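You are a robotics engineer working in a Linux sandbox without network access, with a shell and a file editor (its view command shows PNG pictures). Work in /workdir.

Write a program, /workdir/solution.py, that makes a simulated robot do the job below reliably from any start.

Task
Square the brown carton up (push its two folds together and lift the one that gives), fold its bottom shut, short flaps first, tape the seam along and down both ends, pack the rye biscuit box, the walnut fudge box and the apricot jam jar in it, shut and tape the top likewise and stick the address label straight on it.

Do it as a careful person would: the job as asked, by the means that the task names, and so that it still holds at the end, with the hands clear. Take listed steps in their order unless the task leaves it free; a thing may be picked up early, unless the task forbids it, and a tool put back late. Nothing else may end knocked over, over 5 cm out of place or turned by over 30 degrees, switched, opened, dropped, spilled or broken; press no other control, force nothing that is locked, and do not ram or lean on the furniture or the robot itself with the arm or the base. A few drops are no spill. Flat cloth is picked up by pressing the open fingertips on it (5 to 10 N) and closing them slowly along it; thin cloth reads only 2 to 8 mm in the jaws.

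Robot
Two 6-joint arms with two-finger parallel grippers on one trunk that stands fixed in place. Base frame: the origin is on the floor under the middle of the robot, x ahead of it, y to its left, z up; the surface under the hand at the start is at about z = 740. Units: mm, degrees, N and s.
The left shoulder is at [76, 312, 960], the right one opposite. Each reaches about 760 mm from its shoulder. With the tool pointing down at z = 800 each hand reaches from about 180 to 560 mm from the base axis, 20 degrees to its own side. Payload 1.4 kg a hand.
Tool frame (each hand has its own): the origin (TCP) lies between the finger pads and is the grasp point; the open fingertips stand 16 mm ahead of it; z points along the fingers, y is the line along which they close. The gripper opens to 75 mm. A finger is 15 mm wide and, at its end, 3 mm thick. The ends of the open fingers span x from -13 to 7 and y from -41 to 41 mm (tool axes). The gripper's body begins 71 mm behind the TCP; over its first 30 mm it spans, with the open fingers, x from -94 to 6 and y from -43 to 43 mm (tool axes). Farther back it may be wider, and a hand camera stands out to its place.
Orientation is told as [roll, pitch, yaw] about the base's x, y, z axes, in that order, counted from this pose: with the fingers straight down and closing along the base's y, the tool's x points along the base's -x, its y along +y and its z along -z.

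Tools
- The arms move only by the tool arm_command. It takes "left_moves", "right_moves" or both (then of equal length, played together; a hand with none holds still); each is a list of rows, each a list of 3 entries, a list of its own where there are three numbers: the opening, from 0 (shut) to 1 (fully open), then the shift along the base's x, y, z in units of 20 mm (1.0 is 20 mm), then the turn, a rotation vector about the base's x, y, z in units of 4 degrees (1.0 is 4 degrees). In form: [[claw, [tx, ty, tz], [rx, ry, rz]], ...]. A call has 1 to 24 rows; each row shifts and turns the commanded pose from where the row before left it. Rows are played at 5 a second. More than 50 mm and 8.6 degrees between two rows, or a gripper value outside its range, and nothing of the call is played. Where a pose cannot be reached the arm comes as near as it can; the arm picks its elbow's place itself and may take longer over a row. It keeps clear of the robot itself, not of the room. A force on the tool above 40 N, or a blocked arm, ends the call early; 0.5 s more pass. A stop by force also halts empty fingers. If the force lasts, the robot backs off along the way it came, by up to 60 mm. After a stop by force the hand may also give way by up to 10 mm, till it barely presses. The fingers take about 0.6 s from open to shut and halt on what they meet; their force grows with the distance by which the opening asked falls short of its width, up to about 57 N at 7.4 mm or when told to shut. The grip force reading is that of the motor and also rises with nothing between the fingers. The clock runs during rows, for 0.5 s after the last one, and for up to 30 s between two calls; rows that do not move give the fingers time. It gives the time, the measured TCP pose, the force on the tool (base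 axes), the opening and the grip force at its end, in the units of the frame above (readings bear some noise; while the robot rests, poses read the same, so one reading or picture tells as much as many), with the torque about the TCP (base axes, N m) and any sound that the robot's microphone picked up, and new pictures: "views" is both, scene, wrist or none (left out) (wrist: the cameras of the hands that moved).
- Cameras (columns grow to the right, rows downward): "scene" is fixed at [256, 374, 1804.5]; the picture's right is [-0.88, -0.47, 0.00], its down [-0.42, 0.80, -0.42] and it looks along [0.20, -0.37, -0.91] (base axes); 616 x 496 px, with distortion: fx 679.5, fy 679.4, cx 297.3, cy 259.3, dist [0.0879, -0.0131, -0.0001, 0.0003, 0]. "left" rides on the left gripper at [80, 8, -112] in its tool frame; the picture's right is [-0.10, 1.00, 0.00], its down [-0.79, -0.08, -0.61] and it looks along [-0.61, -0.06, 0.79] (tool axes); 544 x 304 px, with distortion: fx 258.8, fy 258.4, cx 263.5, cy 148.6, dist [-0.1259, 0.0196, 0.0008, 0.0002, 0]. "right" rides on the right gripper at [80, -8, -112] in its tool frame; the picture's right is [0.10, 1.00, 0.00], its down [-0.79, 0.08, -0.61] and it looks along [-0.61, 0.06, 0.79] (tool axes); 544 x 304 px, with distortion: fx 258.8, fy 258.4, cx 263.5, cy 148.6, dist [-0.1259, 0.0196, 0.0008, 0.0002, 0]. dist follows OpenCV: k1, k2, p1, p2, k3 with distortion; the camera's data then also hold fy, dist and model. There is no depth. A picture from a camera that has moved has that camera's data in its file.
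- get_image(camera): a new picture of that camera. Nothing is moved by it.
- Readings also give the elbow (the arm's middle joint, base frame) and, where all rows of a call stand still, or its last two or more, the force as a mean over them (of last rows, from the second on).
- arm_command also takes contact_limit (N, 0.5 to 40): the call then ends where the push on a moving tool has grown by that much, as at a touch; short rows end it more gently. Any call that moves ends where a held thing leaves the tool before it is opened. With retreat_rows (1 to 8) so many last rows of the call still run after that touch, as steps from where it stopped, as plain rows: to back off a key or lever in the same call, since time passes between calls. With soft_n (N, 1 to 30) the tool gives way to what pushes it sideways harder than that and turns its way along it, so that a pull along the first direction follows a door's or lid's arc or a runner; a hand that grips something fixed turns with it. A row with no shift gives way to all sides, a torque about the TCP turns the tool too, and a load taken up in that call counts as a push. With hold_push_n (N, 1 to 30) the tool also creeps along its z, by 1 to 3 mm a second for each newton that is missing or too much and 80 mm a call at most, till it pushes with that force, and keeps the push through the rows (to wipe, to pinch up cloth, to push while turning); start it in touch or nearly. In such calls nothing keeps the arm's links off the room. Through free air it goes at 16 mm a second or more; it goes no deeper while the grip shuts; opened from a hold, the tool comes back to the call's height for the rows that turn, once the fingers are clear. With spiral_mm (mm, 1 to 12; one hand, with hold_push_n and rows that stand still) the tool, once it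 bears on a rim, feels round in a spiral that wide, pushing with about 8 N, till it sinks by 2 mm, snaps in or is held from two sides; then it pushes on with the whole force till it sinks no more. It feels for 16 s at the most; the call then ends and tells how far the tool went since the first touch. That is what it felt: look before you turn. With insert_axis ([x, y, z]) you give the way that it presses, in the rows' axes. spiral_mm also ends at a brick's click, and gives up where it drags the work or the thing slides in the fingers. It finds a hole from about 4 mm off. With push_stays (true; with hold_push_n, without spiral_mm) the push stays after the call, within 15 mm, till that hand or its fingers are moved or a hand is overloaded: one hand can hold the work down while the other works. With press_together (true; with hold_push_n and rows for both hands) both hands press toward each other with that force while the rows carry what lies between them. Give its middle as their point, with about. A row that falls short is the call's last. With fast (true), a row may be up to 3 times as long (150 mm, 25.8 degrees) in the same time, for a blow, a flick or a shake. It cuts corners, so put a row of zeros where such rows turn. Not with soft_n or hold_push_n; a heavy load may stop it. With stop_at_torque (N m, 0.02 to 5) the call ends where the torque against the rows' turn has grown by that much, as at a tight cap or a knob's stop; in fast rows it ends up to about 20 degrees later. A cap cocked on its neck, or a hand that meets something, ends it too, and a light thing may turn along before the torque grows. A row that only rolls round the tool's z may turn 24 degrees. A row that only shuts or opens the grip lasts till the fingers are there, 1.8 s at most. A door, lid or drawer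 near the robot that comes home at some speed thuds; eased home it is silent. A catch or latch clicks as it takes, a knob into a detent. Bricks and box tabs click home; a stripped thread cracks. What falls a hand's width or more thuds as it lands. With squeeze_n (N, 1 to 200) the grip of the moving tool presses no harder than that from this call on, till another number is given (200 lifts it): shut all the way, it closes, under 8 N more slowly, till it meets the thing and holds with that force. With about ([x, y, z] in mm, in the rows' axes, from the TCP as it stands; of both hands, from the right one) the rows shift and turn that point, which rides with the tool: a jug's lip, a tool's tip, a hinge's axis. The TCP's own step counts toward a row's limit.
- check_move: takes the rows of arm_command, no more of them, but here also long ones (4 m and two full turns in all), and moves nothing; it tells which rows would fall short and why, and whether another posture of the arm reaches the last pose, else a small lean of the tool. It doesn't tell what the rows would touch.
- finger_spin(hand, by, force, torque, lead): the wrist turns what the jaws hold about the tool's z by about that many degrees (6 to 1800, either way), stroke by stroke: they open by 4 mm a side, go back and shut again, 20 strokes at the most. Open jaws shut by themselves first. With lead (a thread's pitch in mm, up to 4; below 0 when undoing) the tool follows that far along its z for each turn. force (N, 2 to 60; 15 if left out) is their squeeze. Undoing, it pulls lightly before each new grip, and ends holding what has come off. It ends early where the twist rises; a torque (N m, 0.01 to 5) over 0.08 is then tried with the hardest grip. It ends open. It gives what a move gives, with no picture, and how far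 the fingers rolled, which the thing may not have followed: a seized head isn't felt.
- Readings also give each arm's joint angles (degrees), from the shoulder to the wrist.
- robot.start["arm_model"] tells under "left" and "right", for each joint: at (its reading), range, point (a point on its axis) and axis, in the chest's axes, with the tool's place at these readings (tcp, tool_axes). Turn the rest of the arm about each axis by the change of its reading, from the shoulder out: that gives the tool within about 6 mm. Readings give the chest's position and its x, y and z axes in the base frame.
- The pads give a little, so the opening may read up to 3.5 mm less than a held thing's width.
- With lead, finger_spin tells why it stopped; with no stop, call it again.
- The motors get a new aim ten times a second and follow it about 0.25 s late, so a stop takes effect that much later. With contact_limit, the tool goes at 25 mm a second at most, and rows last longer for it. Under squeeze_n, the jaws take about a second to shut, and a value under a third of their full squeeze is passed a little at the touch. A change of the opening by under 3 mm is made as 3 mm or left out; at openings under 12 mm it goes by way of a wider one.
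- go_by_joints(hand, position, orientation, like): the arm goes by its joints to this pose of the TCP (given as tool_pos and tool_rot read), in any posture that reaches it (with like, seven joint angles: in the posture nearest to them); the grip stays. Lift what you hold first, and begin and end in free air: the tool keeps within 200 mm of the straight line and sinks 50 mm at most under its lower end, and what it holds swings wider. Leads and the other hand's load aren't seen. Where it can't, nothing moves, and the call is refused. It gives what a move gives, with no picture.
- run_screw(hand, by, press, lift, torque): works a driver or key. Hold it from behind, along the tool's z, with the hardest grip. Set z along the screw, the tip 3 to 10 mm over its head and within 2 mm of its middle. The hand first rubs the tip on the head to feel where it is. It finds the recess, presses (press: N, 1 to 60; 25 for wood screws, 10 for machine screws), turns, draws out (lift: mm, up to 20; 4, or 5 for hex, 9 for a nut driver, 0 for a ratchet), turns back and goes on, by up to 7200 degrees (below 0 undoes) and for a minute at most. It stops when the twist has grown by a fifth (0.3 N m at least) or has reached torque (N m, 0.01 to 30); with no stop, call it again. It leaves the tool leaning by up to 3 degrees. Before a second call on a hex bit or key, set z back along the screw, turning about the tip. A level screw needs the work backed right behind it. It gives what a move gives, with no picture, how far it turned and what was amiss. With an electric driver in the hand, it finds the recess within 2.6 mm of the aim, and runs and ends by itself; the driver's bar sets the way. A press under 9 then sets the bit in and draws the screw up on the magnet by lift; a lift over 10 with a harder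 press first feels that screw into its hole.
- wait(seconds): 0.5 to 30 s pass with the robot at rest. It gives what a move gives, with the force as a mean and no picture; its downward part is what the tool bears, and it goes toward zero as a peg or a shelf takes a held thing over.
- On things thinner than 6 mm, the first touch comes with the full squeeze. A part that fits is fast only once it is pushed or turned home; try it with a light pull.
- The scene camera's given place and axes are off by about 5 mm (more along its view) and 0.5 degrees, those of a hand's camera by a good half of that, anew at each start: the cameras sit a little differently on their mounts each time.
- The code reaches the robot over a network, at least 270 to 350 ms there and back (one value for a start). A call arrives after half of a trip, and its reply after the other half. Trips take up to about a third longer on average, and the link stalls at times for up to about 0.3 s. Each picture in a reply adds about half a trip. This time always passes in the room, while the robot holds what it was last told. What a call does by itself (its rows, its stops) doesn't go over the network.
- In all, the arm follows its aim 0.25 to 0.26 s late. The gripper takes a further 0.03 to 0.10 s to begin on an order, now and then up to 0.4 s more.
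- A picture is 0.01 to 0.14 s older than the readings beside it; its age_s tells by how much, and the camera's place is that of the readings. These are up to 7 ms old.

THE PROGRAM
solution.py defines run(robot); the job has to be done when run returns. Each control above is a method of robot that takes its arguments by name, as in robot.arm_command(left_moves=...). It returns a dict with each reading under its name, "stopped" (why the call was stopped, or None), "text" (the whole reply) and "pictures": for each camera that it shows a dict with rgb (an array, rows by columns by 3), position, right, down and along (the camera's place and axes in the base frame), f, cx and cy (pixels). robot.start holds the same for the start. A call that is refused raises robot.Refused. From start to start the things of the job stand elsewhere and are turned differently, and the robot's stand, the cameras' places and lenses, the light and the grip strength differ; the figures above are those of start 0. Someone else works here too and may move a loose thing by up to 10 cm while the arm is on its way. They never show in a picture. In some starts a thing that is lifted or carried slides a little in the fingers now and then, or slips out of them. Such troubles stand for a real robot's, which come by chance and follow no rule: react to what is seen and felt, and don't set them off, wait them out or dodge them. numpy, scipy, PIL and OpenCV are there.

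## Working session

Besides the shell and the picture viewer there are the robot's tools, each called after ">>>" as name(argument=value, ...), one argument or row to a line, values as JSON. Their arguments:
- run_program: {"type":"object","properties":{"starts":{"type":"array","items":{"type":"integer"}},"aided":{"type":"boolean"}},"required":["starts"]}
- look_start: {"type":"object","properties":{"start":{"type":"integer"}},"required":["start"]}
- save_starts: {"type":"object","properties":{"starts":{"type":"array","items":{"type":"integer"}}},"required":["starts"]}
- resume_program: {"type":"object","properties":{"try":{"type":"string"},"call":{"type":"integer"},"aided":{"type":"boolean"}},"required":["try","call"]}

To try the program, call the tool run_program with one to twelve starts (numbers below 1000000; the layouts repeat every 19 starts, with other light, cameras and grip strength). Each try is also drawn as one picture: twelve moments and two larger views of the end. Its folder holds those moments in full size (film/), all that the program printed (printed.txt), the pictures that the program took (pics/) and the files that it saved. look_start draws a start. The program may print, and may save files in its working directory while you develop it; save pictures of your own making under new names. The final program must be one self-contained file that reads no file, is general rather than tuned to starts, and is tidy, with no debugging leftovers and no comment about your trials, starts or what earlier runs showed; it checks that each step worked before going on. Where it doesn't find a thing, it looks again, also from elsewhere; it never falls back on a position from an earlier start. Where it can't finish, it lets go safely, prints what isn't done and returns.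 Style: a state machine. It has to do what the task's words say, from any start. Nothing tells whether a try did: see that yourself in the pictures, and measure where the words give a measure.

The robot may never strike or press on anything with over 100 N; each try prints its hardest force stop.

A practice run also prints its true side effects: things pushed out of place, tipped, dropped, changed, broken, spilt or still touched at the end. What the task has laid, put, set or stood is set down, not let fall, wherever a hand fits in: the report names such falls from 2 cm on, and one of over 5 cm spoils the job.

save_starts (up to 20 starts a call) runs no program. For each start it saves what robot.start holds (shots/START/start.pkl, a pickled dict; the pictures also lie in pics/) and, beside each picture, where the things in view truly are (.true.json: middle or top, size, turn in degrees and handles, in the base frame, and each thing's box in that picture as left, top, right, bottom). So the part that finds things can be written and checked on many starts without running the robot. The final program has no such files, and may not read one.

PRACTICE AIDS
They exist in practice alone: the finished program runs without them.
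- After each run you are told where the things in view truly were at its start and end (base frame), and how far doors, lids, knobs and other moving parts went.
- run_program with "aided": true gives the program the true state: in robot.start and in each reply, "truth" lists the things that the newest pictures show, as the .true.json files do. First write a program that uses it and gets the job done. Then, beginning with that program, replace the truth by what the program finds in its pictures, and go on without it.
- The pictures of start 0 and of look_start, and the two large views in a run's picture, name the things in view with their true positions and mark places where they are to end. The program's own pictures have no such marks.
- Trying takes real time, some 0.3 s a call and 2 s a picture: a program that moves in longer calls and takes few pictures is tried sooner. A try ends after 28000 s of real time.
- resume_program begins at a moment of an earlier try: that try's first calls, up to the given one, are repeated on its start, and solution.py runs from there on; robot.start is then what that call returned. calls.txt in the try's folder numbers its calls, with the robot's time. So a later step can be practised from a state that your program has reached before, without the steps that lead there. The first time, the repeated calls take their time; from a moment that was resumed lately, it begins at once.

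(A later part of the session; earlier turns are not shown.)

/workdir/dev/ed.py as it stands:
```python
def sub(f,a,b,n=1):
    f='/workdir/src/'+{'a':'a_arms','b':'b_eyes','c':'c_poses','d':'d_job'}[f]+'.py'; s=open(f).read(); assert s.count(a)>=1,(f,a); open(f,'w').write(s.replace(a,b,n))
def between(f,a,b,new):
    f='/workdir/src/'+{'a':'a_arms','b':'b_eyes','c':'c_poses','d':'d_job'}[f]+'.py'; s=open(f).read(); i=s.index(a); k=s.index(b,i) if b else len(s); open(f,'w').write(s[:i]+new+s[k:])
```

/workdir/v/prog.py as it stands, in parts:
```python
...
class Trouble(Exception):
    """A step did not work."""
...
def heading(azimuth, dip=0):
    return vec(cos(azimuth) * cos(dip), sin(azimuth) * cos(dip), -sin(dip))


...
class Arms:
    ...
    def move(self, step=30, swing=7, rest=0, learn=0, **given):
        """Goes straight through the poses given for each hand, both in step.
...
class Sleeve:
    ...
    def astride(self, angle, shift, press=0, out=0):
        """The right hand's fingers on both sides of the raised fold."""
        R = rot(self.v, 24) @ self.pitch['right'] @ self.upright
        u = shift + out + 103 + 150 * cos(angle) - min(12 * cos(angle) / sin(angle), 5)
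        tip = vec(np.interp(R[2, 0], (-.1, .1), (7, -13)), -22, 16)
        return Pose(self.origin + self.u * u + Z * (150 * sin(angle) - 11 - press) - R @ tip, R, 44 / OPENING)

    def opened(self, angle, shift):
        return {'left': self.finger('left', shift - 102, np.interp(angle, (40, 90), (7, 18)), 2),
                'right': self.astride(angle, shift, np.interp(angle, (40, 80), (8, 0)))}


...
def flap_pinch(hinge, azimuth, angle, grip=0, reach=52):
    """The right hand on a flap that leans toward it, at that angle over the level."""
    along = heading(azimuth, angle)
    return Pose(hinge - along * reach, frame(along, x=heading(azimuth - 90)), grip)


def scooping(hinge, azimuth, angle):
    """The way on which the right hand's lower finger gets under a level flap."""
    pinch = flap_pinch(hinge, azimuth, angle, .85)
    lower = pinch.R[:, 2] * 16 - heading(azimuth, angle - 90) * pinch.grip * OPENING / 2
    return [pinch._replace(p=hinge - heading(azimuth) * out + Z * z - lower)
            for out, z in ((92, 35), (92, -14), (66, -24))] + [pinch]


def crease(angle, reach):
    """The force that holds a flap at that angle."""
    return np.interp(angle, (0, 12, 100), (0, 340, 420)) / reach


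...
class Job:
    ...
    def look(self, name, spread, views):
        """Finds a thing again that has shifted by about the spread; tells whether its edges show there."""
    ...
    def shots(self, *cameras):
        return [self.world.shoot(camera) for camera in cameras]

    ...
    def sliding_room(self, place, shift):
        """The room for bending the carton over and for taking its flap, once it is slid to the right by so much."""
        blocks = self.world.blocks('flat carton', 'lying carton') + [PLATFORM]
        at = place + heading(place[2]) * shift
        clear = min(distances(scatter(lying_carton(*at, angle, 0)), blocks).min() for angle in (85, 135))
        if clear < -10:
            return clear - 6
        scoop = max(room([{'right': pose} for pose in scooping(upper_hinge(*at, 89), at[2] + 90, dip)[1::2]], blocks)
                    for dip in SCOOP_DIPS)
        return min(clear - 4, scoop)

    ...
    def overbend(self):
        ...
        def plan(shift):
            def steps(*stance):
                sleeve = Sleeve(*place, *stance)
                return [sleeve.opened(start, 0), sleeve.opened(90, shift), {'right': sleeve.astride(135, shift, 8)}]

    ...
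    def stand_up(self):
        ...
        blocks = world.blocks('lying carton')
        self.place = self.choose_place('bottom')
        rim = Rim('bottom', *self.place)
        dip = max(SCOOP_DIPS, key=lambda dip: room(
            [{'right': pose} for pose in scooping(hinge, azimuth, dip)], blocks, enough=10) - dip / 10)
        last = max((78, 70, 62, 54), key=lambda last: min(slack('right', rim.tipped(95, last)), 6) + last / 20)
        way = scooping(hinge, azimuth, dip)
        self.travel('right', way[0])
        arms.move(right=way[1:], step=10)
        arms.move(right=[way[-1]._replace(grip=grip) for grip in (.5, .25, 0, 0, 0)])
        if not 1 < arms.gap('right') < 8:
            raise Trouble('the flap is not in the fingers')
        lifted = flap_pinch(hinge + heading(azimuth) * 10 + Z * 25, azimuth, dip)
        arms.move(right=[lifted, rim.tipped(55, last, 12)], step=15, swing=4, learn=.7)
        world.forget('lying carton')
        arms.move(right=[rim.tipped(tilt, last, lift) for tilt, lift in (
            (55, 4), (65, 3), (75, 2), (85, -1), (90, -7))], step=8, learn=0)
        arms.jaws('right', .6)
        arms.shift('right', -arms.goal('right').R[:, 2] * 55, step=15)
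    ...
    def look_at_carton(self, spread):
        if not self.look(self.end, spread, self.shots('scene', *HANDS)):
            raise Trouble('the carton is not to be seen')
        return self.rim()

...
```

View /workdir/runs/117_start7/film.png

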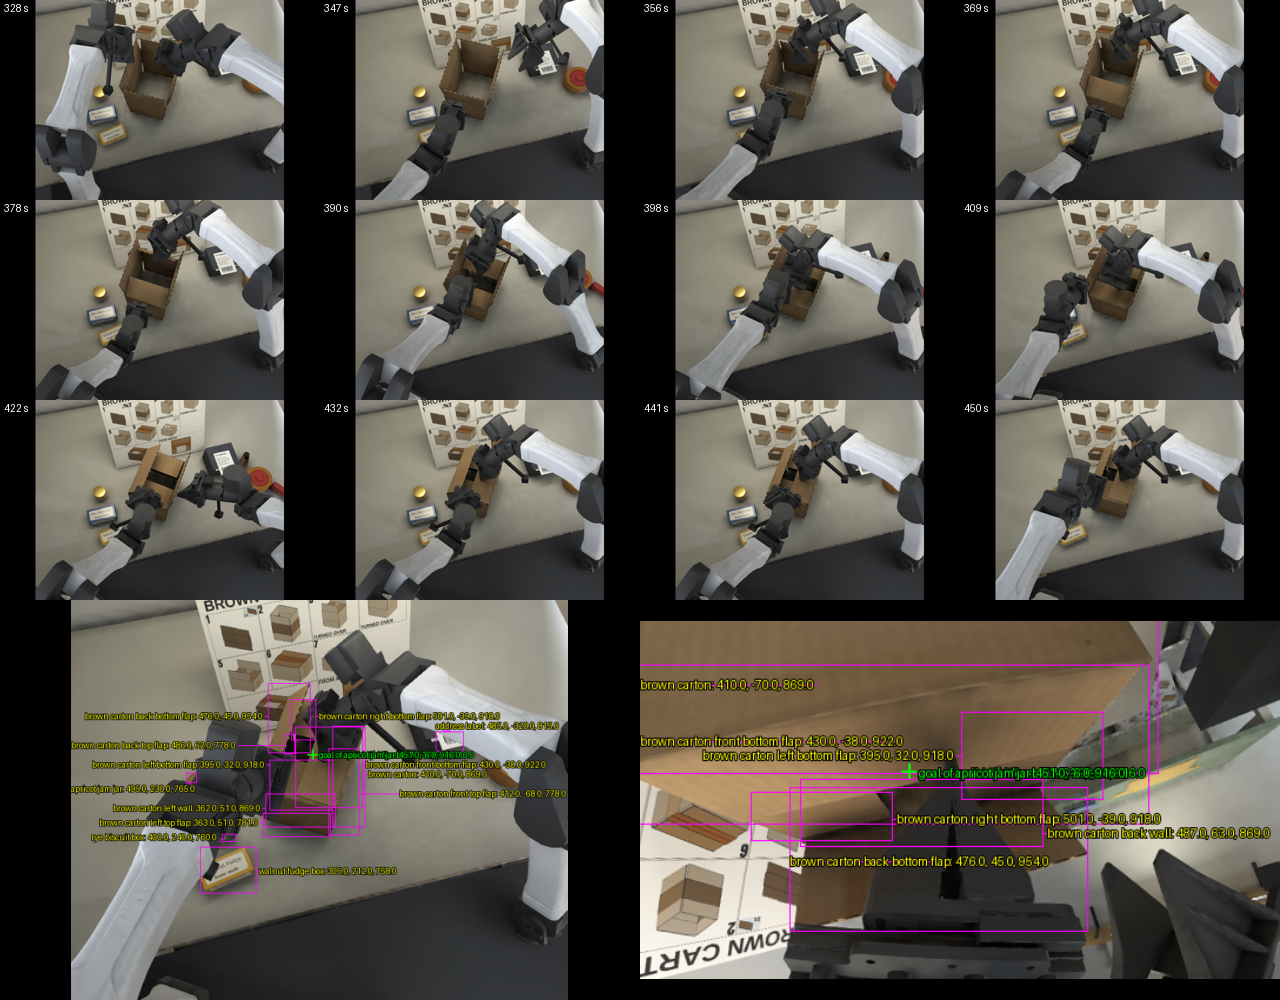

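```bash
cd /workdir; cat runs/117_start7/log.txt | cut -c1-200
```

```text
123 fold_shor t334 |r (-50,-146,93) e(-1,-1,-1) F(3,-1,-1) g75  ## box(-6,-2,0,0,-1,0,-7,-10)
126 fold_shor t339 |l (123,122,95) e(1,0,-3) F(-3,2,1) g75  ## box(-6,-2,0,0,-1,0,-7,-10)
130 fold_shor t346 |l (145,4,51) e(1,0,-2) F(-1,-1,1) g0  ## box(-6,1,0,0,-1,0,-7,-10)
132 fold_shor t351 |r (-91,-9,69) e(1,-2,0) F(-2,3,1) g75  ## box(-6,1,0,0,-1,0,-7,-10)
134 fold_shor t353 |l (124,4,51) e(2,1,-4) F(3,1,-1) g0 |r (-71,-7,67) e(-1,-2,-2) F(-3,4,1) g75  ## box(-6,1,0,0,-1,0,-7,-10)
136 fold_shor t356 |l (107,2,49) e(6,1,-10) F(6,1,0) g0 |r (-59,-7,69) e(-17,2,0) F(-5,1,1) g75  ## box(-8,-1,-1,-2,14,11,-7,-10)
138 fold_shor t358 |l (83,4,52) e(10,1,-14) F(7,1,-1) g0 |r (-65,-6,68) e(-18,2,-2) F(-8,3,-1) g75  ## box(-15,1,-1,-5,29,12,-7,-10)
140 fold_shor t360 |l (62,3,41) e(6,0,-5) F(7,0,1) g0 |r (-67,-6,68) e(-14,1,-3) F(-6,3,0) g75  ## box(-16,0,-1,-6,56,11,-7,-10)
142 fold_shor t363 |l (44,-3,9) e(-9,0,7) F(2,1,3) g0 |r (-74,-6,72) e(-8,0,-1) F(-6,3,2) g75  ## box(-19,1,-1,-3,96,6,-7,-10)
144 fold_shor t368 |l (134,4,-26) e(0,1,-2) F(2,-1,2) g0  ## box(-12,2,-1,-3,50,2,-7,-10)
146 fold_shor t370 |r (-95,-7,79) e(-1,0,0) F(4,-4,-2) g75  ## box(-11,2,-1,-3,50,1,-7,-10)
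148 fold_shor t372 |l (126,2,-26) e(1,-1,-3) F(1,0,1) g0 |r (-89,-7,74) e(-2,0,-2) F(3,-3,-3) g38  ## box(-11,2,-1,-3,50,1,-7,-10)
150 fold_shor t375 |l (122,4,-23) e(6,2,-13) F(4,-1,0) g0 |r (-68,-6,76) e(-17,5,3) F(-2,-4,1) g38  ## box(-6,1,-1,-4,50,15,-7,-10)
152 fold_shor t377 |l (121,3,-23) e(5,1,-11) F(5,1,1) g0 |r (-53,-6,67) e(-17,7,4) F(-1,-4,-1) g38  ## box(-7,0,-1,-4,50,36,-7,-9)
154 fold_shor t380 |l (122,2,-23) e(3,0,-7) F(0,1,0) g0 |r (-38,-10,49) e(-11,9,5) F(-2,1,4) g38  ## box(-6,-5,-2,-3,50,60,-7,-9)
156 fold_shor t382 |l (117,-3,-10) e(1,0,-6) F(1,1,-2) g0 |r (-35,-27,15) e(-2,8,5) F(3,-3,2) g38  ## box(-9,-19,-6,-2,50,98,-7,-9)
158 fold_shor t386 |l (82,11,44) e(-1,1,-3) F(3,-1,0) g0 |r (-34,-28,12) e(-1,7,4) F(0,-1,2) g38  ## box(-6,-19,-6,0,50,101,-7,-9)
160 fold_shor t389 |l (69,3,2) e(-14,-3,11) F(-2,0,5) g0  ## box(-6,-19,-6,0,107,102,-7,-9)
162 fold_shor t392 |r (-8,-35,22) e(-3,2,1) F(3,-4,0) g75  ## box(-7,-19,-6,0,108,96,-7,-9)
164 fold_shor t395 |r (-1,-37,5) e(-7,6,1) F(-5,5,3) g74  ## box(-8,-20,-7,1,115,101,-7,-9)
166 fold_shor t398 |l (71,10,46) e(0,0,-5) F(-1,-1,0) g0  ## box(-8,-20,-7,1,102,101,-7,-9)
168 fold_long t401 |l (143,87,72) e(1,0,-3) F(-3,2,2) g45  ## box(-8,-20,-7,1,101,101,-7,-9)
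173 fold_long t406 |l (89,82,53) e(2,0,-4) F(3,-1,0) g45  ## box(-6,-2,-2,1,101,101,-7,-9)
175 fold_long t409 |l (88,80,55) e(1,-1,-2) F(2,-1,1) g3  ## box(-6,-1,-1,0,101,101,-6,-9)
177 fold_long t412 |l (85,57,51) e(-1,-2,0) F(3,2,3) g3  ## box(-8,-2,-1,-2,102,100,19,-9)
179 fold_long t415 |l (85,36,37) e(-2,-2,3) F(3,1,4) g3  ## box(-9,0,-1,-2,102,100,47,-9)
181 fold_long t419 |r (58,-133,48) e(-1,0,0) F(-1,-1,3) g0  ## box(-8,0,0,-3,84,89,47,-9)
183 fold_long t422 |l (85,41,40) e(-2,0,3) F(1,-2,1) g3 |r (58,-105,50) e(1,-1,-2) F(1,-2,-1) g0  ## box(-8,1,0,-3,84,89,43,-9)
185 fold_long t424 |l (86,41,39) e(1,11,4) F(2,5,2) g3 |r (61,-86,47) e(2,-6,-9) F(0,-7,0) g0  ## box(-9,6,1,-2,84,89,44,1)
187 fold_long t427 |l (87,44,40) e(2,12,5) F(-4,2,2) g3 |r (43,-52,60) e(5,-4,1) F(2,-8,3) g0  ## box(-12,12,2,-1,86,87,43,32)
189 fold_long t429 |l (87,43,39) e(0,8,6) F(-3,2,2) g3 |r (21,-31,38) e(16,0,7) F(5,-5,5) g0  ## box(-12,10,2,1,88,89,44,65)
191 fold_long t432 |l (87,42,39) e(-2,4,6) F(0,1,3) g3 |r (2,-25,20) e(13,1,7) F(6,-3,3) g0  ## box(-13,8,2,2,90,90,44,89)
193 fold_long t434 |r (4,-25,17) e(10,16,18) F(-1,0,18) g0  ## box(-13,8,2,2,90,90,44,90)
195 fold_long t439 |l (87,45,41) e(0,3,2) F(-4,0,-1) g3  ## box(-13,8,2,2,90,90,42,90)
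197 fold_long t441 |l (88,45,39) e(1,3,1) F(0,0,0) g23  ## box(-14,9,2,2,90,90,35,90)
199 fold_long t445 |l (135,51,92) e(0,1,-3) F(-2,0,2) g60  ## box(-14,10,2,2,90,90,33,90)
```

```bash
cd /workdir; cat src/b_eyes.py
```

```text
# ---------------------------------------------------------------- the cameras

# How much a pixel looks like each stuff, from its lightness, red over blue and purple over green,
# all as logarithms and counted from the table's.
STUFFS = {
    'card': lambda l, r, p: (ramp(r, .14, .28) * ramp(r, 1.25, 1) * ramp(p, -.42, -.26) * ramp(p, .45, .25)
                             * ramp(l, -2.4, -1.9)),
    'blue': lambda l, r, p: ramp(r, -.13, -.3) * ramp(l, -1.9, -1.5),
    'yellow': lambda l, r, p: ramp(r, .3, .55) * ramp(p, -.2, -.36),
    'gold': lambda l, r, p: ramp(r, .12, .3) * ramp(p, .1, -.05),
    'roll': lambda l, r, p: ramp(r, .45, .7) * ramp(p, .55, .3),
    'red': lambda l, r, p: ramp(r, .25, .45) * ramp(p, .25, .45),
    'dark': lambda l, r, p: ramp(l, -.35, -.6) * ramp(r, .12, 0),
    'white': lambda l, r, p: ramp(l, -.35, 0) * ramp(r, .22, .1),
}
EDGES = [(k, np.roll([0, i, j], k)) for k in range(3) for i in (1, -1) for j in (1, -1)]
FINGERTIPS = np.array([[7, 38.8, 16], [7, -38.8, 16]])
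PLAN_STEP, PLAN_CORNER, PLAN_SHAPE = 4, vec(100, -760), (200, 380)


class View:
    """A picture, its camera, and the arms' readings when it was taken."""

    def __init__(self, camera, picture, readings, white=None):
        self.camera, self.readings = camera, readings
        self.told = Pose(vec(*picture['position']), np.column_stack([picture[k] for k in ('right', 'down', 'along')]))
        self.eye, self.R = self.told[:2]
        self.K = np.array([[picture['f'], 0, picture['cx']],
                           [0, picture.get('fy', picture['f']), picture['cy']], [0, 0, 1.]])
        self.dist = vec(*picture.get('dist', [0] * 5))
        self.rgb = np.asarray(picture['rgb'])
        self.hands, self.hidden, self.maps = readings, [], {}
        self.smooth = cv2.GaussianBlur(self.rgb.astype(np.float32), (0, 0), .8) + 6
        red, green, blue = np.moveaxis(np.log(self.smooth), -1, 0)
        colour = np.stack([np.log(self.smooth.mean(2)), red - blue, red + blue - 2 * green], -1)
        self.white = self.table_colour(colour) if white is None else white
        self.colour = (colour - self.white).astype(np.float32)

    def table_colour(self, colour):
        grid = np.mgrid[200:700:8, -600:600:8].reshape(2, -1).T
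        uv = self.project(np.column_stack([grid, np.full(len(grid), TABLE)]))
        uv = uv[self.inside(uv)].astype(int)
        seen = colour[uv[:, 1], uv[:, 0]] if len(uv) > 300 else colour.reshape(-1, 3)
        light = seen[seen[:, 0] > np.percentile(seen[:, 0], 90) - .6]
        if (light[:, 0] < 5.52).mean() > .1:
            light = light[light[:, 0] < 5.52]
        return np.median(light[light[:, 1] < np.percentile(light[:, 1], 12) + .2], 0)

    def inside(self, uv, border=1):
        return ((uv > border) & (uv < vec(*self.rgb.shape[1::-1]) - 1 - border)).all(-1)

    def project(self, points):
        local = (points - self.eye) @ self.R
        x, y = np.moveaxis(local[..., :2] / np.maximum(local[..., 2:], 1e-3), -1, 0)
        k1, k2, p1, p2, k3 = self.dist
        r = np.minimum(x * x + y * y, 3)
        bent = np.stack([x * k + 2 * p1 * x * y + p2 * (r + 2 * x * x),
                         y * k + 2 * p2 * x * y + p1 * (r + 2 * y * y)], -1)
        return np.where((r < 3)[..., None], bent * np.diag(self.K)[:2] + self.K[:2, 2], -1e4)

    def rays(self, uv):
        flat = cv2.undistortPointsIter(uv.reshape(-1, 1, 2), self.K, self.dist, None, None, (3, 20, 1e-7))
        rays = np.column_stack([flat.reshape(-1, 2), np.ones(len(flat))]) @ self.R.T
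        return rays / norm(rays)[:, None]

    def like(self, stuff):
        if stuff not in self.maps:
            self.maps[stuff] = STUFFS[stuff](*np.moveaxis(self.colour, -1, 0)).astype(np.float32)
        return self.maps[stuff]

    @staticmethod
    def sample(image, uv):
        uv = uv.astype(np.float32)
        return cv2.remap(image, uv[..., 0], uv[..., 1], cv2.INTER_LINEAR, borderMode=cv2.BORDER_REPLICATE)

    def uncovered(self, blocks):
        """1 where the picture shows none of the blocks."""
        mask = np.ones(self.rgb.shape[:2], np.uint8)
        signs = np.array([(i, j, k) for i in (1, -1) for j in (1, -1) for k in (1, -1)])
        for b in blocks:
            local = (b.mid + (signs * b.half) @ b.axes.T - self.eye) @ self.R
            if local[:, 2].max() > 15:
                uv = local[:, :2] / np.maximum(local[:, 2:], 15) * np.diag(self.K)[:2] + self.K[:2, 2]
                cv2.fillConvexPoly(mask, cv2.convexHull(uv.astype(np.int32)), 0)
        return mask.astype(np.float32)

    def plan(self, image, height, covers=()):
        """The image as seen from straight above at that height, and where it is valid."""
        grid = np.moveaxis(np.indices(PLAN_SHAPE), 0, -1) * PLAN_STEP + PLAN_CORNER
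        uv = self.project(np.dstack([grid, np.full(PLAN_SHAPE, height)]))
        valid = self.inside(uv) * self.sample(self.uncovered(self.hidden + list(covers)), uv)
        return self.sample(image, uv), valid.astype(np.float32)

    def cast(self, rays, blocks):
        """The first block that each ray meets (-1 for none), how far off it is and its normal there."""
        mid, axes, half = stacked(blocks)
        origin = np.einsum('bi,bij->bj', self.eye - mid, axes)
        way = (rays @ axes.transpose(1, 0, 2).reshape(3, -1)).reshape(len(rays), -1, 3)
        way = np.where(np.abs(way) < 1e-9, 1e-9, way)
        near, far = -origin / way - half / np.abs(way), -origin / way + half / np.abs(way)
        depth = near.max(2)
        depth = np.where((depth < far.min(2)) & (depth > 0), depth, 1e9)
        first, each = depth.argmin(1), np.arange(len(rays))
        normal = axes[first, :, near[each, first].argmax(1)]
        return np.where(depth[each, first] < 1e9, first, -1), depth[each, first], normal

    def outline(self, blocks):
        """Samples on the edges that show: their block, place on it, outward normal and the stuff behind."""
        samples = []
        for i, b in enumerate(blocks):
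            scale = self.K[0, 0] / max(norm(b.mid - self.eye), 60)
            for k, middle in EDGES if b.stuff in STUFFS else ():
                count = min(int(2 * b.half[k] * scale / 7 + .5), 24)
                samples += [(i, k, *(middle + np.eye(3)[k] * ((2 * j + 1) / count - 1))) for j in range(count)]
        samples = np.array(samples).reshape(-1, 5)
        owner, along, place = samples[:, 0].astype(int), samples[:, 1].astype(int), samples[:, 2:]
        points = points_on(blocks, owner, place)
        uv, depth = self.project(points), norm(points - self.eye)
        tangent = self.project(points + stacked(blocks)[1][owner, :, along]) - uv
        keep = self.inside(uv, 3) & (norm(tangent) * depth / self.K[0, 0] > .3)
        owner, place, uv, depth, tangent = (a[keep] for a in (owner, place, uv, depth, tangent))
        if not len(owner):
            return owner, place, uv, owner
        normal = tangent[:, ::-1] * (1, -1) / norm(tangent)[:, None]
        everything = blocks + self.hidden
        (a, depth_a, face_a), (b, depth_b, face_b) = (
            self.cast(self.rays(uv + s * .25 * normal), everything) for s in (-1, 1))
        flip = depth_b < depth_a
        normal[flip] *= -1
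        a, b = np.where(flip, b, a), np.where(flip, a, b)
        stuffs = np.array([each.stuff for each in everything] + [''])
        mine = ((a == owner) | (b == owner)) & (np.abs(np.minimum(depth_a, depth_b) - depth) < 4)
        shows = (np.abs(depth_a - depth_b) > 3) | (np.abs((face_a * face_b).sum(1)) < .8) | (stuffs[a] != stuffs[b])
        keep = mine & shows & (stuffs[a] == stuffs[owner])
        return owner[keep], place[keep], normal[keep], stuffs[b][keep]

    def evidence(self, uv, normal, inner, outer, reach):
        """For each sample and half pixel along its normal: how much an edge of its kind shows there."""
        steps = np.arange(-reach - 3, reach + 3.1, .5)[None, :, None]
        tangent = normal[:, ::-1] * (1, -1)
        lines = [uv[:, None] + steps * normal[:, None] + k * tangent[:, None] for k in (-2, 0, 2)]

        def read(image):
            return sum(self.sample(image, line) for line in lines) / 3

        rgb = read(self.smooth)
        change = rgb[:, 8:-4] - rgb[:, 4:-8]
        red, green, blue = np.moveaxis(2 * change / (rgb[:, 8:-4] + rgb[:, 4:-8]), -1, 0)
        slope = np.sqrt((red + green + blue) ** 2 / 9 + 1.5 * (red - blue) ** 2 + .7 * (red + blue - 2 * green) ** 2)
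        steep = norm(change)
        peak = ramp(steep / (cv2.dilate(steep, np.ones((1, 7), np.uint8)) + 1e-6), .75, 1)
        edge = peak * slope ** 2 / (slope ** 2 + .11 ** 2)
        for stuff in set(inner):
            like = read(self.like(stuff))
            within, beyond = np.maximum(like[:, 1:-11], like[:, 3:-9]), like[:, 12:]
            fits = np.where((outer == stuff)[:, None], .6 * np.maximum(beyond, .4), 1 - .8 * beyond)
            edge = np.where((inner == stuff)[:, None], edge * within * fits, edge)
        return edge * self.inside(lines[1][:, 6:-6], 2)


def points_on(blocks, owner, place):
    mid, axes, half = stacked(blocks)
    return mid[owner] + np.einsum('nij,nj->ni', axes[owner], place * half[owner])


def fit_edges(view, model, mean, cov, random):
    """Fits the edges of model(x) to the picture, from many starts and from coarse to fine.

    Gives x, its covariance, and for each edge sample its block and whether it was found.
    """
    root, size = np.linalg.cholesky(cov), len(mean)
    best = np.zeros(size)
    for stage in range(3):
        x = mean + root @ best
        blocks = model(x)
        owner, place, normal, outer = view.outline(blocks)
        if not len(owner):
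            return mean, cov, owner, owner > 0
        uv = view.project(points_on(blocks, owner, place))
        nudged = [view.project(points_on(model(x + .01 * column), owner, place)) for column in root.T]
        slopes = np.clip(np.column_stack([((near - uv) * normal).sum(1) * 100 for near in nudged]), -99, 99)
        spread = np.percentile(norm(slopes), 80)
        reach = int(np.clip(spread * .6 / stage, 5, 14) if stage else np.clip(2.5 * spread, 6, 60))
        edge = view.evidence(uv, normal, np.array([b.stuff for b in blocks])[owner], outer, reach)
        steps, each = np.arange(-reach, reach + .1, .5), np.arange(len(owner))
        tries = best + np.vstack([np.zeros(size), random.normal(size=(40, size)) * (.2 / stage if stage else 1)])

        def under(table, shifts):
            column = np.clip(np.rint((shifts + reach) * 2).astype(int), 0, len(steps) - 1)
            return table[each, column] * (np.abs(shifts) <= reach)

        for blur in [s for s in (9, 6, 4, 4, 2.5, 2.5, 1.6, 1.6, 1, 1, 1) if s <= reach / 2.5]:
            mass, moment = (gaussian_filter1d(e, 2 * blur, mode='constant') * blur * 2.1 for e in (edge, edge * steps))
            shifts = (tries - best) @ slopes.T
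            near = under(mass, shifts)
            weight = near / (near + .3) / (2.5 * max(blur / 2, 1)) ** 2
            information = (slopes.T * weight[:, None]) @ slopes + np.eye(size)
            pull = (weight * (under(moment / (mass + 1e-6), shifts) - shifts)) @ slopes - tries
            tries = tries + np.linalg.solve(information, pull[..., None])[..., 0]
        near = under(mass, (tries - best) @ slopes.T)
        winner = np.argmax(np.log(np.minimum(near, 1) + .3).sum(1) / 3 - (tries ** 2).sum(1) / 2)
        best = tries[winner]
    return mean + root @ best, root @ np.linalg.inv(information[winner]) @ root.T, owner, near[winner] > .3


def looking(hand, eye, target, roll):
    """The tool pose that puts the hand's camera at eye and shows the target just past the fingertips."""
    side = SIDE[hand]
    camera = frame(vec(-.43, -.04 * side, .93), x=vec(-.1 * side, 1, 0))
    along = unit(target - eye)
    R = rot(along, roll) @ frame(along, x=np.cross(along, Z + .01 * X)) @ camera.T
    return Pose(eye - R @ vec(80, 8 * side, -112), R)


# ---------------------------------------------------------------- what is in the room

LONG, WIDE, FLAP = 101., 77., 75.  # from the carton's middle to its hinges; the flaps' length
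RIM = {'bottom': 922., 'top': 848.}  # height of the long hinges with that end up
GOODS = {'rye biscuit box': (115, 55, 40), 'walnut fudge box': (105, 52, 36), 'apricot jam jar': (54, 54, 50)}
RYE, FUDGE, JAR = GOODS
ROLLER = vec(141.5, -50.5, 0)  # from the middle of the gun
GUN = drum((38, 8, 2), 54, 49, 'roll') + [block((-83, -17, 0), (138, 21, 28), 'red')]
LABEL = vec(0, -30, 75)  # from the foot of the feeder
LEAFLET = [block((0, 76, 128), (450, 40, 305), 'white', rot(X, -27)), block((0, 115, 30), (430, 160, 60), 'white')]


def standing(blocks):
    return lambda x, y, yaw: moved(blocks, vec(x, y, TABLE), rot(Z, yaw))


def carton(skew, upper, lower):
    """Walls and flaps about the carton's middle, in the axes: near end, left side, up.

    The flaps come in the order near, far, left, right; None leaves them out.
    """
    across = vec(sin(skew), cos(skew), 0)
    blocks = []
    walls = ((X * LONG, across * WIDE, 4), (-X * LONG, across * WIDE, 4),
             (across * WIDE, X * LONG, 0), (-across * WIDE, X * LONG, 0))
    for i, (mid, half, lower_by) in enumerate(walls):
        out = np.cross(unit(half), Z)
        out *= np.sign(out @ mid)
        height = 53 - lower_by
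        blocks.append(sheet(mid - half - Z * height, 2 * half, Z * 2 * height))
        for up, angles in ((Z, upper), (-Z, lower)):
            if angles is not None:
                along = half - unit(half) * 2
                blocks.append(sheet(mid - along + up * height, 2 * along,
                                    FLAP * (up * cos(angles[i]) - out * sin(angles[i]))))
    return blocks


def flat_carton():
    blocks = []
    for mid, height, tilt, length, width in ((0, 1.8, 0, 202, 106), (175, 4.3, 2, 152, 98),
                                             (-24.5, 8, 2, 152, 98), (149, 10.8, 0, 202, 106)):
        for size in ((length, width, 3.5), (length - 6, width + 2 * FLAP + 1.5, 3.5)):
            blocks.append(block((mid, 0, height), size, 'card', rot(Y, -tilt)))
    return blocks


def seam_axes(seam):
    return np.column_stack([heading(seam), heading(seam - 90), Z])


def lying_carton(x, y, yaw, angle, flap):
    axes = np.column_stack([heading(yaw + 180), Z, heading(yaw - 90)])
    middle = vec(x, y, TABLE + 1) + axes @ vec(-cos(angle), sin(angle), 0) * WIDE
    return moved(carton(angle - 90, (0, 0, flap, 0), (0, 0, 0, 0)), middle, axes)


def upright_carton(end):
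    legs = (0, 0, 0, 0) if end == 'bottom' else None
    return lambda x, y, seam, skew, *flaps: moved(
        carton(skew, flaps, legs), vec(x, y, RIM[end] - 53), seam_axes(seam))


MODELS = {
    'flat carton': standing(flat_carton()),
    'lying carton': lying_carton,
    'bottom': upright_carton('bottom'),
    'top': upright_carton('top'),
    RYE: standing([block((0, 0, 19.7), (113.5, 53.5, 39.4), 'blue')]),
    FUDGE: standing([block((0, 0, 17.7), (103.5, 50.5, 35.4), 'yellow')]),
    JAR: standing(drum((0, 0, 44.5), 25.5, 10, 'gold') + drum((0, 0, 19), 24.5, 38, 'other')),
    'feeder': standing([block((0, 4, 37), (119, 109, 74), 'dark'), block(LABEL, (70, 105, .4), 'white')]),
    'gun': standing(moved(GUN, Z * 29, np.eye(3))),
}
# For the search from above: the least score, the turns to try, and patches
# (stuff, height, middle, size, weight of the rim round it).
PATTERNS = {
    'flat carton': (.5, range(-140, -39, 5), [('card', 10, (75, 0), (350, 256), 1)]),
    'leaflet': (.52, range(-126, -53, 3), [('card', 42, (102, 21), (88, 58), 1), ('card', 46, (-98, 24), (84, 58), 1),
                                           ('card', 130, (-45, 66), (80, 56), .5)]),
    'feeder': (.38, range(-140, -39, 10), [('dark', 65, (0, 4), (120, 110), .5), ('white', 75, (0, -20), (64, 80), 1)]),
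    'gun': (.38, range(-60, 91, 6), [('roll', 45, (38, 8), (96, 96), .5), ('red', 56, (38, 8), (52, 52), .5),
                                     ('red', 35, (-83, -17), (139, 24), .5)]),
    RYE: (.36, range(-180, 0, 10), [('blue', 30, (30, 0), (58, 60), .3), ('blue', 30, (-30, 0), (58, 60), .3),
                                    ('white', 40, (0, 0), (90, 36), .3)]),
    FUDGE: (.3, range(-180, 0, 10), [('yellow', 28, (27, 0), (54, 57), .3), ('yellow', 28, (-27, 0), (54, 57), .3),
                                     ('white', 36, (0, 0), (82, 34), .3)]),
    JAR: (.45, [0], [('gold', 48, (0, 0), (46, 46), 1.5), ('yellow', 48, (0, 0), (42, 42), 1.5)]),
}



def search(view, name, covers=()):
    """The places at which the picture looks most like that thing, best first."""
    least, yaws, patches = PATTERNS[name]
    plans = [view.plan(view.like(stuff), TABLE + height, covers) for stuff, height, *_ in patches]
    half = int(max(norm(np.abs(mid) + vec(*size) / 2) for *_, mid, size, _ in patches) / PLAN_STEP) + 8
    grid = np.moveaxis(np.mgrid[-half:half + 1, -half:half + 1], 0, -1) * PLAN_STEP
    scores = []
    for yaw in yaws:
        score = 1
        for (like, valid), (*_, mid, size, rim_weight) in zip(plans, patches):
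            out = (np.abs(grid @ rot(Z, yaw)[:2, :2] - mid) - vec(*size) / 2).max(-1)
            within, rim = out < 0, (out > 5) & (out < 20)
            kernel = within / within.sum() - rim_weight * rim / rim.sum()
            match = cv2.filter2D(like * valid, -1, kernel.astype(np.float32), borderType=cv2.BORDER_CONSTANT)
            score = score * np.maximum(match, 0) ** (1 / len(patches))
        scores.append(score)
    best, which = np.max(scores, 0), np.argmax(scores, 0)
    places = []
    for _ in range(3):
        i, j = np.unravel_index(best.argmax(), best.shape)
        if best[i, j] > least:
            places.append(vec(*(PLAN_CORNER + vec(i, j) * PLAN_STEP), yaws[which[i, j]]))
        cv2.circle(best, (int(j), int(i)), 14, 0, -1)
    return places


def search_outline(view, model, state, covers):
    """The state, shifted and turned to where the model's outline covers the most card."""
    height = np.mean([b.mid[2] for b in model(*state)])
    like, valid = view.plan(view.like('card'), height, covers)
    here = np.rint((state[:2] - PLAN_CORNER) / PLAN_STEP).astype(int)
    best = (0, state)
    for by in range(-32, 33, 8):
        turned = state + by * np.eye(len(state))[2]
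        within = 1 - view.plan(view.uncovered(model(*turned)), height)[0]
        within = cv2.getRectSubPix(within, (161, 161), (float(here[1]), float(here[0])))
        kernel = within - .5 * cv2.dilate(within, np.ones((11, 11)))
        match = cv2.filter2D((2 * like - 1) * valid, -1, kernel, borderType=cv2.BORDER_CONSTANT)
        match = cv2.getRectSubPix(match, (65, 65), (float(here[1]), float(here[0]))) * (1 - abs(by) / 800)
        if match.max() > best[0]:
            turned[:2] += (vec(*np.unravel_index(match.argmax(), match.shape)) - 32) * PLAN_STEP
            best = (match.max(), turned)
    return best[1]


class World:
    """One Gaussian belief about the errors of the cameras and joints and about where the things are."""

    def __init__(self, arms):
        self.arms = arms
        self.random = np.random.default_rng(0)
        self.mean, self.cov, self.slots = np.zeros(0), np.zeros((0, 0)), {}
        self.things, self.fixed, self.whites = [], [], {}
        self.put('scene', np.zeros(6), (5, 5, 8, .5, .5, .5))
        for hand in HANDS:
            self.put(hand, (0, .6, -.7, 1.2, 0, 0), (1, .35, .5, 1, 1.6, 3.5))
            self.put(hand + ' camera', np.zeros(6), (2.5, 2.5, 4, .3, .3, .3))

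    def __getitem__(self, name):
        return self.mean[self.slots[name]]

    def spread(self, name):
        return np.sqrt(np.diag(self.cov)[self.slots[name]])

    def put(self, name, value, spread):
        if name not in self.slots:
            self.slots[name] = np.arange(len(value)) + len(self.mean)
            self.mean, self.cov = np.pad(self.mean, (0, len(value))), np.pad(self.cov, (0, len(value)))
        slot = self.slots[name]
        self.mean[slot] = value
        self.cov[slot, :] = self.cov[:, slot] = 0
        self.cov[slot, slot] = np.square(spread)
        if name in MODELS and name not in self.things:
            self.things.append(name)

    def loosen(self, name, spread):
        slot = self.slots[name]
        self.cov[slot, slot] += np.square(spread)

    def forget(self, *names):
        self.things = [name for name in self.things if name not in names]

    def blocks(self, *but):
        return self.fixed + [b for name in self.things if name not in but for b in MODELS[name](*self[name])]

    def shoot(self, camera):
        picture = self.arms.robot.get_image(camera=camera)['pictures'][camera]
        return View(camera, picture, {hand: self.arms.reading(hand) for hand in HANDS})

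    def aim(self, view):
        """Sets the view's camera right; gives how its shift and turn depend on the belief."""
        camera, slopes = view.camera, np.zeros((6, len(self.mean)))
        view.hands = {hand: offset_pose(hand, reading, self[hand])._replace(grip=reading.grip)
                      for hand, reading in view.readings.items()}
        view.hidden = [b for hand in HANDS if hand != camera for b in arm_blocks(hand, view.hands[hand], 14)]
        view.eye, view.R = view.told[:2]
        mount = camera
        if camera in HANDS:
            mount, read, true = camera + ' camera', view.readings[camera], view.hands[camera]
            change = true.R @ read.R.T
            view.eye, view.R = true.p + change @ (view.eye - read.p), change @ view.R
            view.hidden += arm_blocks(camera, true, 6)[:11]
            points, axes = (part[0] for part in chain(camera, solve(camera, true.p, true.R)[0])[2:])
            slopes[:, self.slots[camera]] = np.vstack([np.radians(np.cross(axes, view.eye - points)).T, axes.T])
        slopes[:, self.slots[mount]] = np.kron(np.eye(2), view.R)
        view.eye, view.R = view.eye + view.R @ self[mount][:3], view.R @ turn(self[mount][3:])
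        return slopes

    def update(self, slopes, cov, change, cov_after):
        gain = self.cov @ slopes.T @ np.linalg.inv(cov)
        self.mean = self.mean + gain @ change
        self.cov = self.cov - gain @ (cov - cov_after) @ gain.T

    def observe(self, view, names, trial=False, model=None):
        """Refines the belief by the things' edges; gives for each how many were found, and of how many."""
        slopes = np.vstack([self.aim(view)] + [np.eye(len(self.mean))[self.slots[name]] for name in names])
        view.hidden += self.blocks(*names)
        mean = np.concatenate([np.zeros(6)] + [self[name] for name in names])
        play = (.5, .02) if view.camera == 'scene' else (.8, .25)
        cov = slopes @ self.cov @ slopes.T + np.diag(np.r_[np.repeat(play, 3) ** 2, np.full(len(mean) - 6, 1e-6)])
        cuts = np.cumsum([6] + [len(self.slots[name]) for name in names])

        def parts(x):
            return [(model or MODELS[name])(*x[a:b]) for name, a, b in zip(names, cuts, cuts[1:])]

        def seen(x):
            back = turn(-x[3:6])
            return moved(sum(parts(x), []), view.eye - back @ (view.eye + x[:3]), back)

        x, cov_after, owner, found = fit_edges(view, seen, mean, cov, self.random)
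        if not trial:
            self.update(slopes, cov, x - mean, cov_after)
        whose = np.repeat(np.arange(len(names)), [len(part) for part in parts(x)])[owner]
        return {name: (int(found[whose == i].sum()), int((whose == i).sum())) for i, name in enumerate(names)}

    def locate(self, view, name, spread=(10, 10, 6)):
        """Looks for a thing where it was and wherever it seems to be; tells whether it was found."""
        self.aim(view)
        known = name in self.things
        before = (self.mean.copy(), self.cov.copy())
        places = [self[name]] if known else []
        if name in PATTERNS:
            places += search(view, name, self.blocks(name))
        else:
            places.append(search_outline(view, MODELS[name], self[name], self.blocks(name)))
        best = (4, None)
        for place in places:
            self.put(name, place, spread)
            found, count = self.observe(view, [name], trial=True)[name]
            if found > .3 * count and found > best[0] * 1.1:
                best = (found, place)
        if best[1] is not None:
            self.put(name, best[1], spread)
            self.observe(view, [name])
        elif known:
            self.mean, self.cov = before
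        else:
            self.forget(name)
        return best[1] is not None

    def touch_table(self, hand):
        """Refines the belief by the fact that the hand's lowest fingertip is on the table."""
        reading = self.arms.reading(hand)
        q = solve(hand, reading.p, reading.R)[0] + self[hand]
        p, R, points, axes = (part[0] for part in chain(hand, q))
        tip = p + R @ tip_corner(R, -Z, reading.grip)
        slopes = np.zeros((1, len(self.mean)))
        slopes[0, self.slots[hand]] = np.radians(np.cross(axes, tip - points)[:, 2])
        flex = .07 * self.arms.force(hand)[2]
        self.update(slopes, slopes @ self.cov @ slopes.T + .2, vec(TABLE - tip[2] - flex), np.zeros((1, 1)))

    def measure_fingertips(self, hand, views):
        """Finds how the camera sits on the hand from where the open fingertips show."""
        view, slot = views[0], self.slots[hand + ' camera']
        lightest = np.max([v.colour[..., 0] for v in views], 0)
        for tip in FINGERTIPS:
            slopes = self.aim(view)
            slopes[:, self.slots[hand]] = 0
            point = view.hands[hand].p + view.hands[hand].R @ tip
            uv = view.project(point)
            u, v = np.rint(uv).astype(int) - 16
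            window = np.exp(lightest[v:v + 32, u:u + 32])
            low, high = np.percentile(window, (3, 70))
            dark = window < (low + high) / 2
            rows = np.nonzero(dark.sum(1) >= 2)[0]
            if high < 1.6 * low or not 0 < rows[0] < 28:
                continue
            shown = vec(u + np.nonzero(dark[rows[0] + 1])[0].mean(), v + rows[0])
            motions = np.vstack([-np.eye(3), -np.radians(np.cross(np.eye(3), point - view.eye))])
            slopes = (view.project(point + motions) - uv).T @ slopes
            cov = slopes @ self.cov @ slopes.T + .7 * np.eye(2)
            self.update(slopes, cov, shown - uv, np.zeros((2, 2)))

    def settle(self):
        """Hands the joints' offsets to the arms, and takes the cameras as known from now on."""
        for name in ['scene', *HANDS, *(hand + ' camera' for hand in HANDS)]:
            self.put(name, self[name], 1e-3)
        self.arms.offsets = {hand: self[hand] for hand in HANDS}
```

```bash
cd /workdir/dev; cat > e.py <<'EOF'
from ed import *
between('c','def scooping(','def crease(','''def scooping(hinge, azimuth, dip):
    """The right hand's lower finger gets under a level flap; then the fingers shut and bend it up between them."""
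    R = flap_pinch(hinge, azimuth, dip).R

    def tip_at(finger, out, up, gap):
        tip = R[:, 2] * 16 + finger * heading(azimuth, dip - 90) * gap / 2
        return Pose(hinge - heading(azimuth) * out + Z * up - tip, R, gap / OPENING)

    return ([tip_at(-1, out, up, 64) for out, up in ((92, 35), (92, -14), (66, -24))]
            + [tip_at(1, 29, 11, 52), tip_at(1, 33, 3, 40)]
            + [tip_at(1, 36 * cos(t), 36 * sin(t), 39 * sin(dip - t) + 4) for t in np.linspace(0, dip, 5)])


''')
sub('d',"at[2] + 90, dip)[1::2]]","at[2] + 90, dip)[1::4]]")
sub('d',"""        arms.move(right=way[1:], step=10)
        arms.move(right=[way[-1]._replace(grip=grip) for grip in (.5, .25, 0, 0, 0)])
""","""        arms.move(right=way[1:3], step=10)
        arms.move(right=way[3:] + [way[-1]._replace(grip=0)], step=5, rest=3)
""")
sub('d',"return [sleeve.opened(start, 0), sleeve.opened(90, shift), {'right': sleeve.astride(135, shift, 8)}]",
"""return [sleeve.opened(start, 0), sleeve.opened(90, 0), sleeve.opened(90, shift),
                        {'right': sleeve.astride(135, shift, 8)}]""")
sub('d',"""        if not self.look(self.end, spread, self.shots('scene', *HANDS)):
            raise Trouble('the carton is not to be seen')
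        return self.rim()""","""        if not self.look(self.end, spread, self.shots('scene', 'left')):
            raise Trouble('the carton is not to be seen')
        return self.rim()""")
EOF
python e.py; cd ..; head -20 runs/117_start7/printed.txt; ls runs/117_start7; tail -3 runs/117_start7/calls.txt; sed -n 1,5p runs/117_start7/calls.txt
```

```text
 [129] look bottom ok true(443,10,151,0,-1,0,-7,-10) err(-5,2,0,0,-1,1,0,1) s167/339 r72/160 l129/268
== 167 fold_long bot (45s)
 [172] look bottom ok true(435,-9,144,1,101,101,-7,-9) err(-4,4,2,-2,-1,-3,1,2) s61/159 l56/147 r0/53
 [203] look bottom NO true(448,-4,148,2,90,90,33,90) err(-17,0,-2,-3,-5,-5,2,0) s40/108 l97/211 r0/218 s38/106 s43/108 l95/211
TROUBLE fold_long Trouble('the carton is not to be seen') self.state = getattr(self, self.state)()
 [204]  true(448,-4,148,2,90,90,33,90) l(135,51,92)F(-2,0,2) r(3,-24,17)F(1,-2,17)
calls.txt
film
film.png
log.txt
pics
printed.txt
prog.py
solution.py
state_167_397.9_383_-22.pkl
views.pkl
202 446.1 s get_image
203 446.7 s get_image
204 449.9 s get_image
1 3.5 s arm_command
2 7.6 s arm_command
3 7.9 s get_image
4 16.3 s arm_command
5 16.7 s get_image
```

>>> resume_program(
  try="110_start7",
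  call=122,
  aided=true,
)

```text
start 7: the program ran to its end; ended at 655 s after 178 calls; force stops 0; side effects: none; picture: runs/118_start7/film.png
truly, at the start (base frame, mm): brown carton middle [359.0, 25.0, 742.0], turned -90.0 degrees; rye biscuit box middle [400.0, 240.0, 760.0], turned -90.0 degrees; brown carton inside top [312.0, 25.0, 818.0], turned -90.0 degrees; walnut fudge box middle [305.0, 212.0, 758.0], turned -80.0 degrees; apricot jam jar middle [495.0, 230.0, 765.0], turned -90.0 degrees; address label middle [485.0, -320.0, 815.0], turned -90.0 degrees; brown carton back wall middle [359.0, -125.0, 751.0], turned to 178.0 degrees (shut 90.0, open 0.0); brown carton back bottom flap middle [268.0, -125.0, 751.0], turned to 0.0 degrees (shut 90.0, open 0.0); brown carton back top flap middle [451.0, -125.0, 751.0], turned to 0.0 degrees (shut 90.0, open 0.0); brown carton front bottom flap middle [268.0, 25.0, 742.0], turned to 0.0 degrees (shut 90.0, open 0.0); brown carton left wall middle [359.0, 50.0, 748.0], turned to 2.0 degrees (shut 90.0, open 0.0); brown carton left bottom flap middle [272.0, 50.0, 748.0], turned to 0.0 degrees (shut 90.0, open 0.0); brown carton left top flap middle [447.0, 50.0, 748.0], turned to 0.0 degrees (shut 90.0, open 0.0); brown carton front top flap middle [451.0, 25.0, 742.0], turned to 0.0 degrees (shut 90.0, open 0.0); label feeder middle [515.0, -320.0, 777.0], turned -90.0 degrees; red tape gun middle [386.0, -455.0, 769.0], turned 0.0 degrees
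truly, at the end (base frame, mm): brown carton middle [430.0, -28.0, 795.0], turned 149.0 degrees; rye biscuit box middle [400.0, 240.0, 760.0], turned -90.0 degrees; brown carton inside top [469.0, 38.0, 748.0], turned 149.0 degrees; walnut fudge box middle [305.0, 212.0, 758.0], turned -80.0 degrees; apricot jam jar middle [495.0, 230.0, 765.0], turned -90.0 degrees; address label middle [485.0, -320.0, 815.0], turned -90.0 degrees; brown carton back top flap middle [514.0, 101.0, 886.0], turned to -0.2 degrees (shut 90.0, open 0.0); brown carton front top flap middle [431.0, -26.0, 886.0], turned to 4.1 degrees (shut 90.0, open 0.0); brown carton right top flap middle [384.0, 88.0, 882.0], turned to 0.0 degrees (shut 90.0, open 0.0); brown carton back wall middle [514.0, 101.0, 795.0], turned to 87.6 degrees (shut 90.0, open 0.0); brown carton left top flap middle [559.0, -15.0, 882.0], turned to 0.9 degrees (shut 90.0, open 0.0); brown carton right wall middle [384.0, 88.0, 795.0], turned to 92.4 degrees (shut 90.0, open 0.0); brown carton back bottom flap middle [494.0, 68.0, 742.0], turned to 90.0 degrees (shut 90.0, open 0.0); brown carton left wall middle [559.0, -16.0, 795.0], turned to 92.4 degrees (shut 90.0, open 0.0); brown carton right bottom flap middle [416.0, 67.0, 746.0], turned to 89.7 degrees (shut 90.0, open 0.0); brown carton front bottom flap middle [449.0, 5.0, 742.0], turned to 90.1 degrees (shut 90.0, open 0.0)
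truly, parts that move: brown carton back wall turns from 90 (shut) to 0 (open) degrees: 178 at the start, 87.6 to 178 on the way, 87.6 at the end; brown carton back bottom flap turns from 90 (shut) to 0 (open) degrees: 0 at the start, -7 to 90.3 on the way, 90 at the end; brown carton back top flap turns from 90 (shut) to 0 (open) degrees: 0 at the start, -1.7 to 1.7 on the way, -0.2 at the end; brown carton front bottom flap turns from 90 (shut) to 0 (open) degrees: 0 at the start, -9.5 to 90.3 on the way, 90.1 at the end; brown carton left wall turns from 90 (shut) to 0 (open) degrees: 2 at the start, 2 to 92.4 on the way, 92.4 at the end; brown carton left bottom flap turns from 90 (shut) to 0 (open) degrees: 0 at the start, -1.3 to 112.6 on the way, 89.7 at the end; brown carton left top flap turns from 90 (shut) to 0 (open) degrees: 0 at the start, 0 to 1.1 on the way, 0.9 at the end; brown carton front top flap turns from 90 (shut) to 0 (open) degrees: 0 at the start, 0 to 9 on the way, 4.1 at the end
 [129] look bottom ok true(443,10,151,0,-1,0,-7,-10) err(-5,2,0,0,-1,1,0,1) s169/335 r75/159 l131/267
== 167 fold_long bot (49s)
 [171] look bottom ok true(432,-8,146,1,101,101,-7,-9) err(-4,3,1,-1,-1,-3,1,2) s89/181 l70/157
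 [201] look bottom ok true(443,-7,148,2,90,90,33,90) err(-7,1,0,1,-5,-3,0,-1) s40/101 l92/199
== 207 fetch_gun bot (96s)
 [210] look gun ok true(363,-472,34) err(-5,0,2) r43/71 s20/44
== 217 tape bot (110s)
   [229] ['heard: snap, rip, rip, rip']
   [240] ['heard: snap']
== 245 put_gun_down bot (165s)
== 253 check_seam bot (179s)
 [258] look bottom ok true(444,-1,150,2,90,90,90,90) err(-7,2,0,0,0,0,-10,8) s79/209 r82/210 l133/254
== 258 turn_over bot (185s)
== 288 place_carton top (225s)
 [293] look top ok true(449,23,150,-2,0,1,1,4) err(-7,4,1,-1,0,0,1,0) s103/228 r77/163 l123/207
== 300 place_carton top (238s)
```

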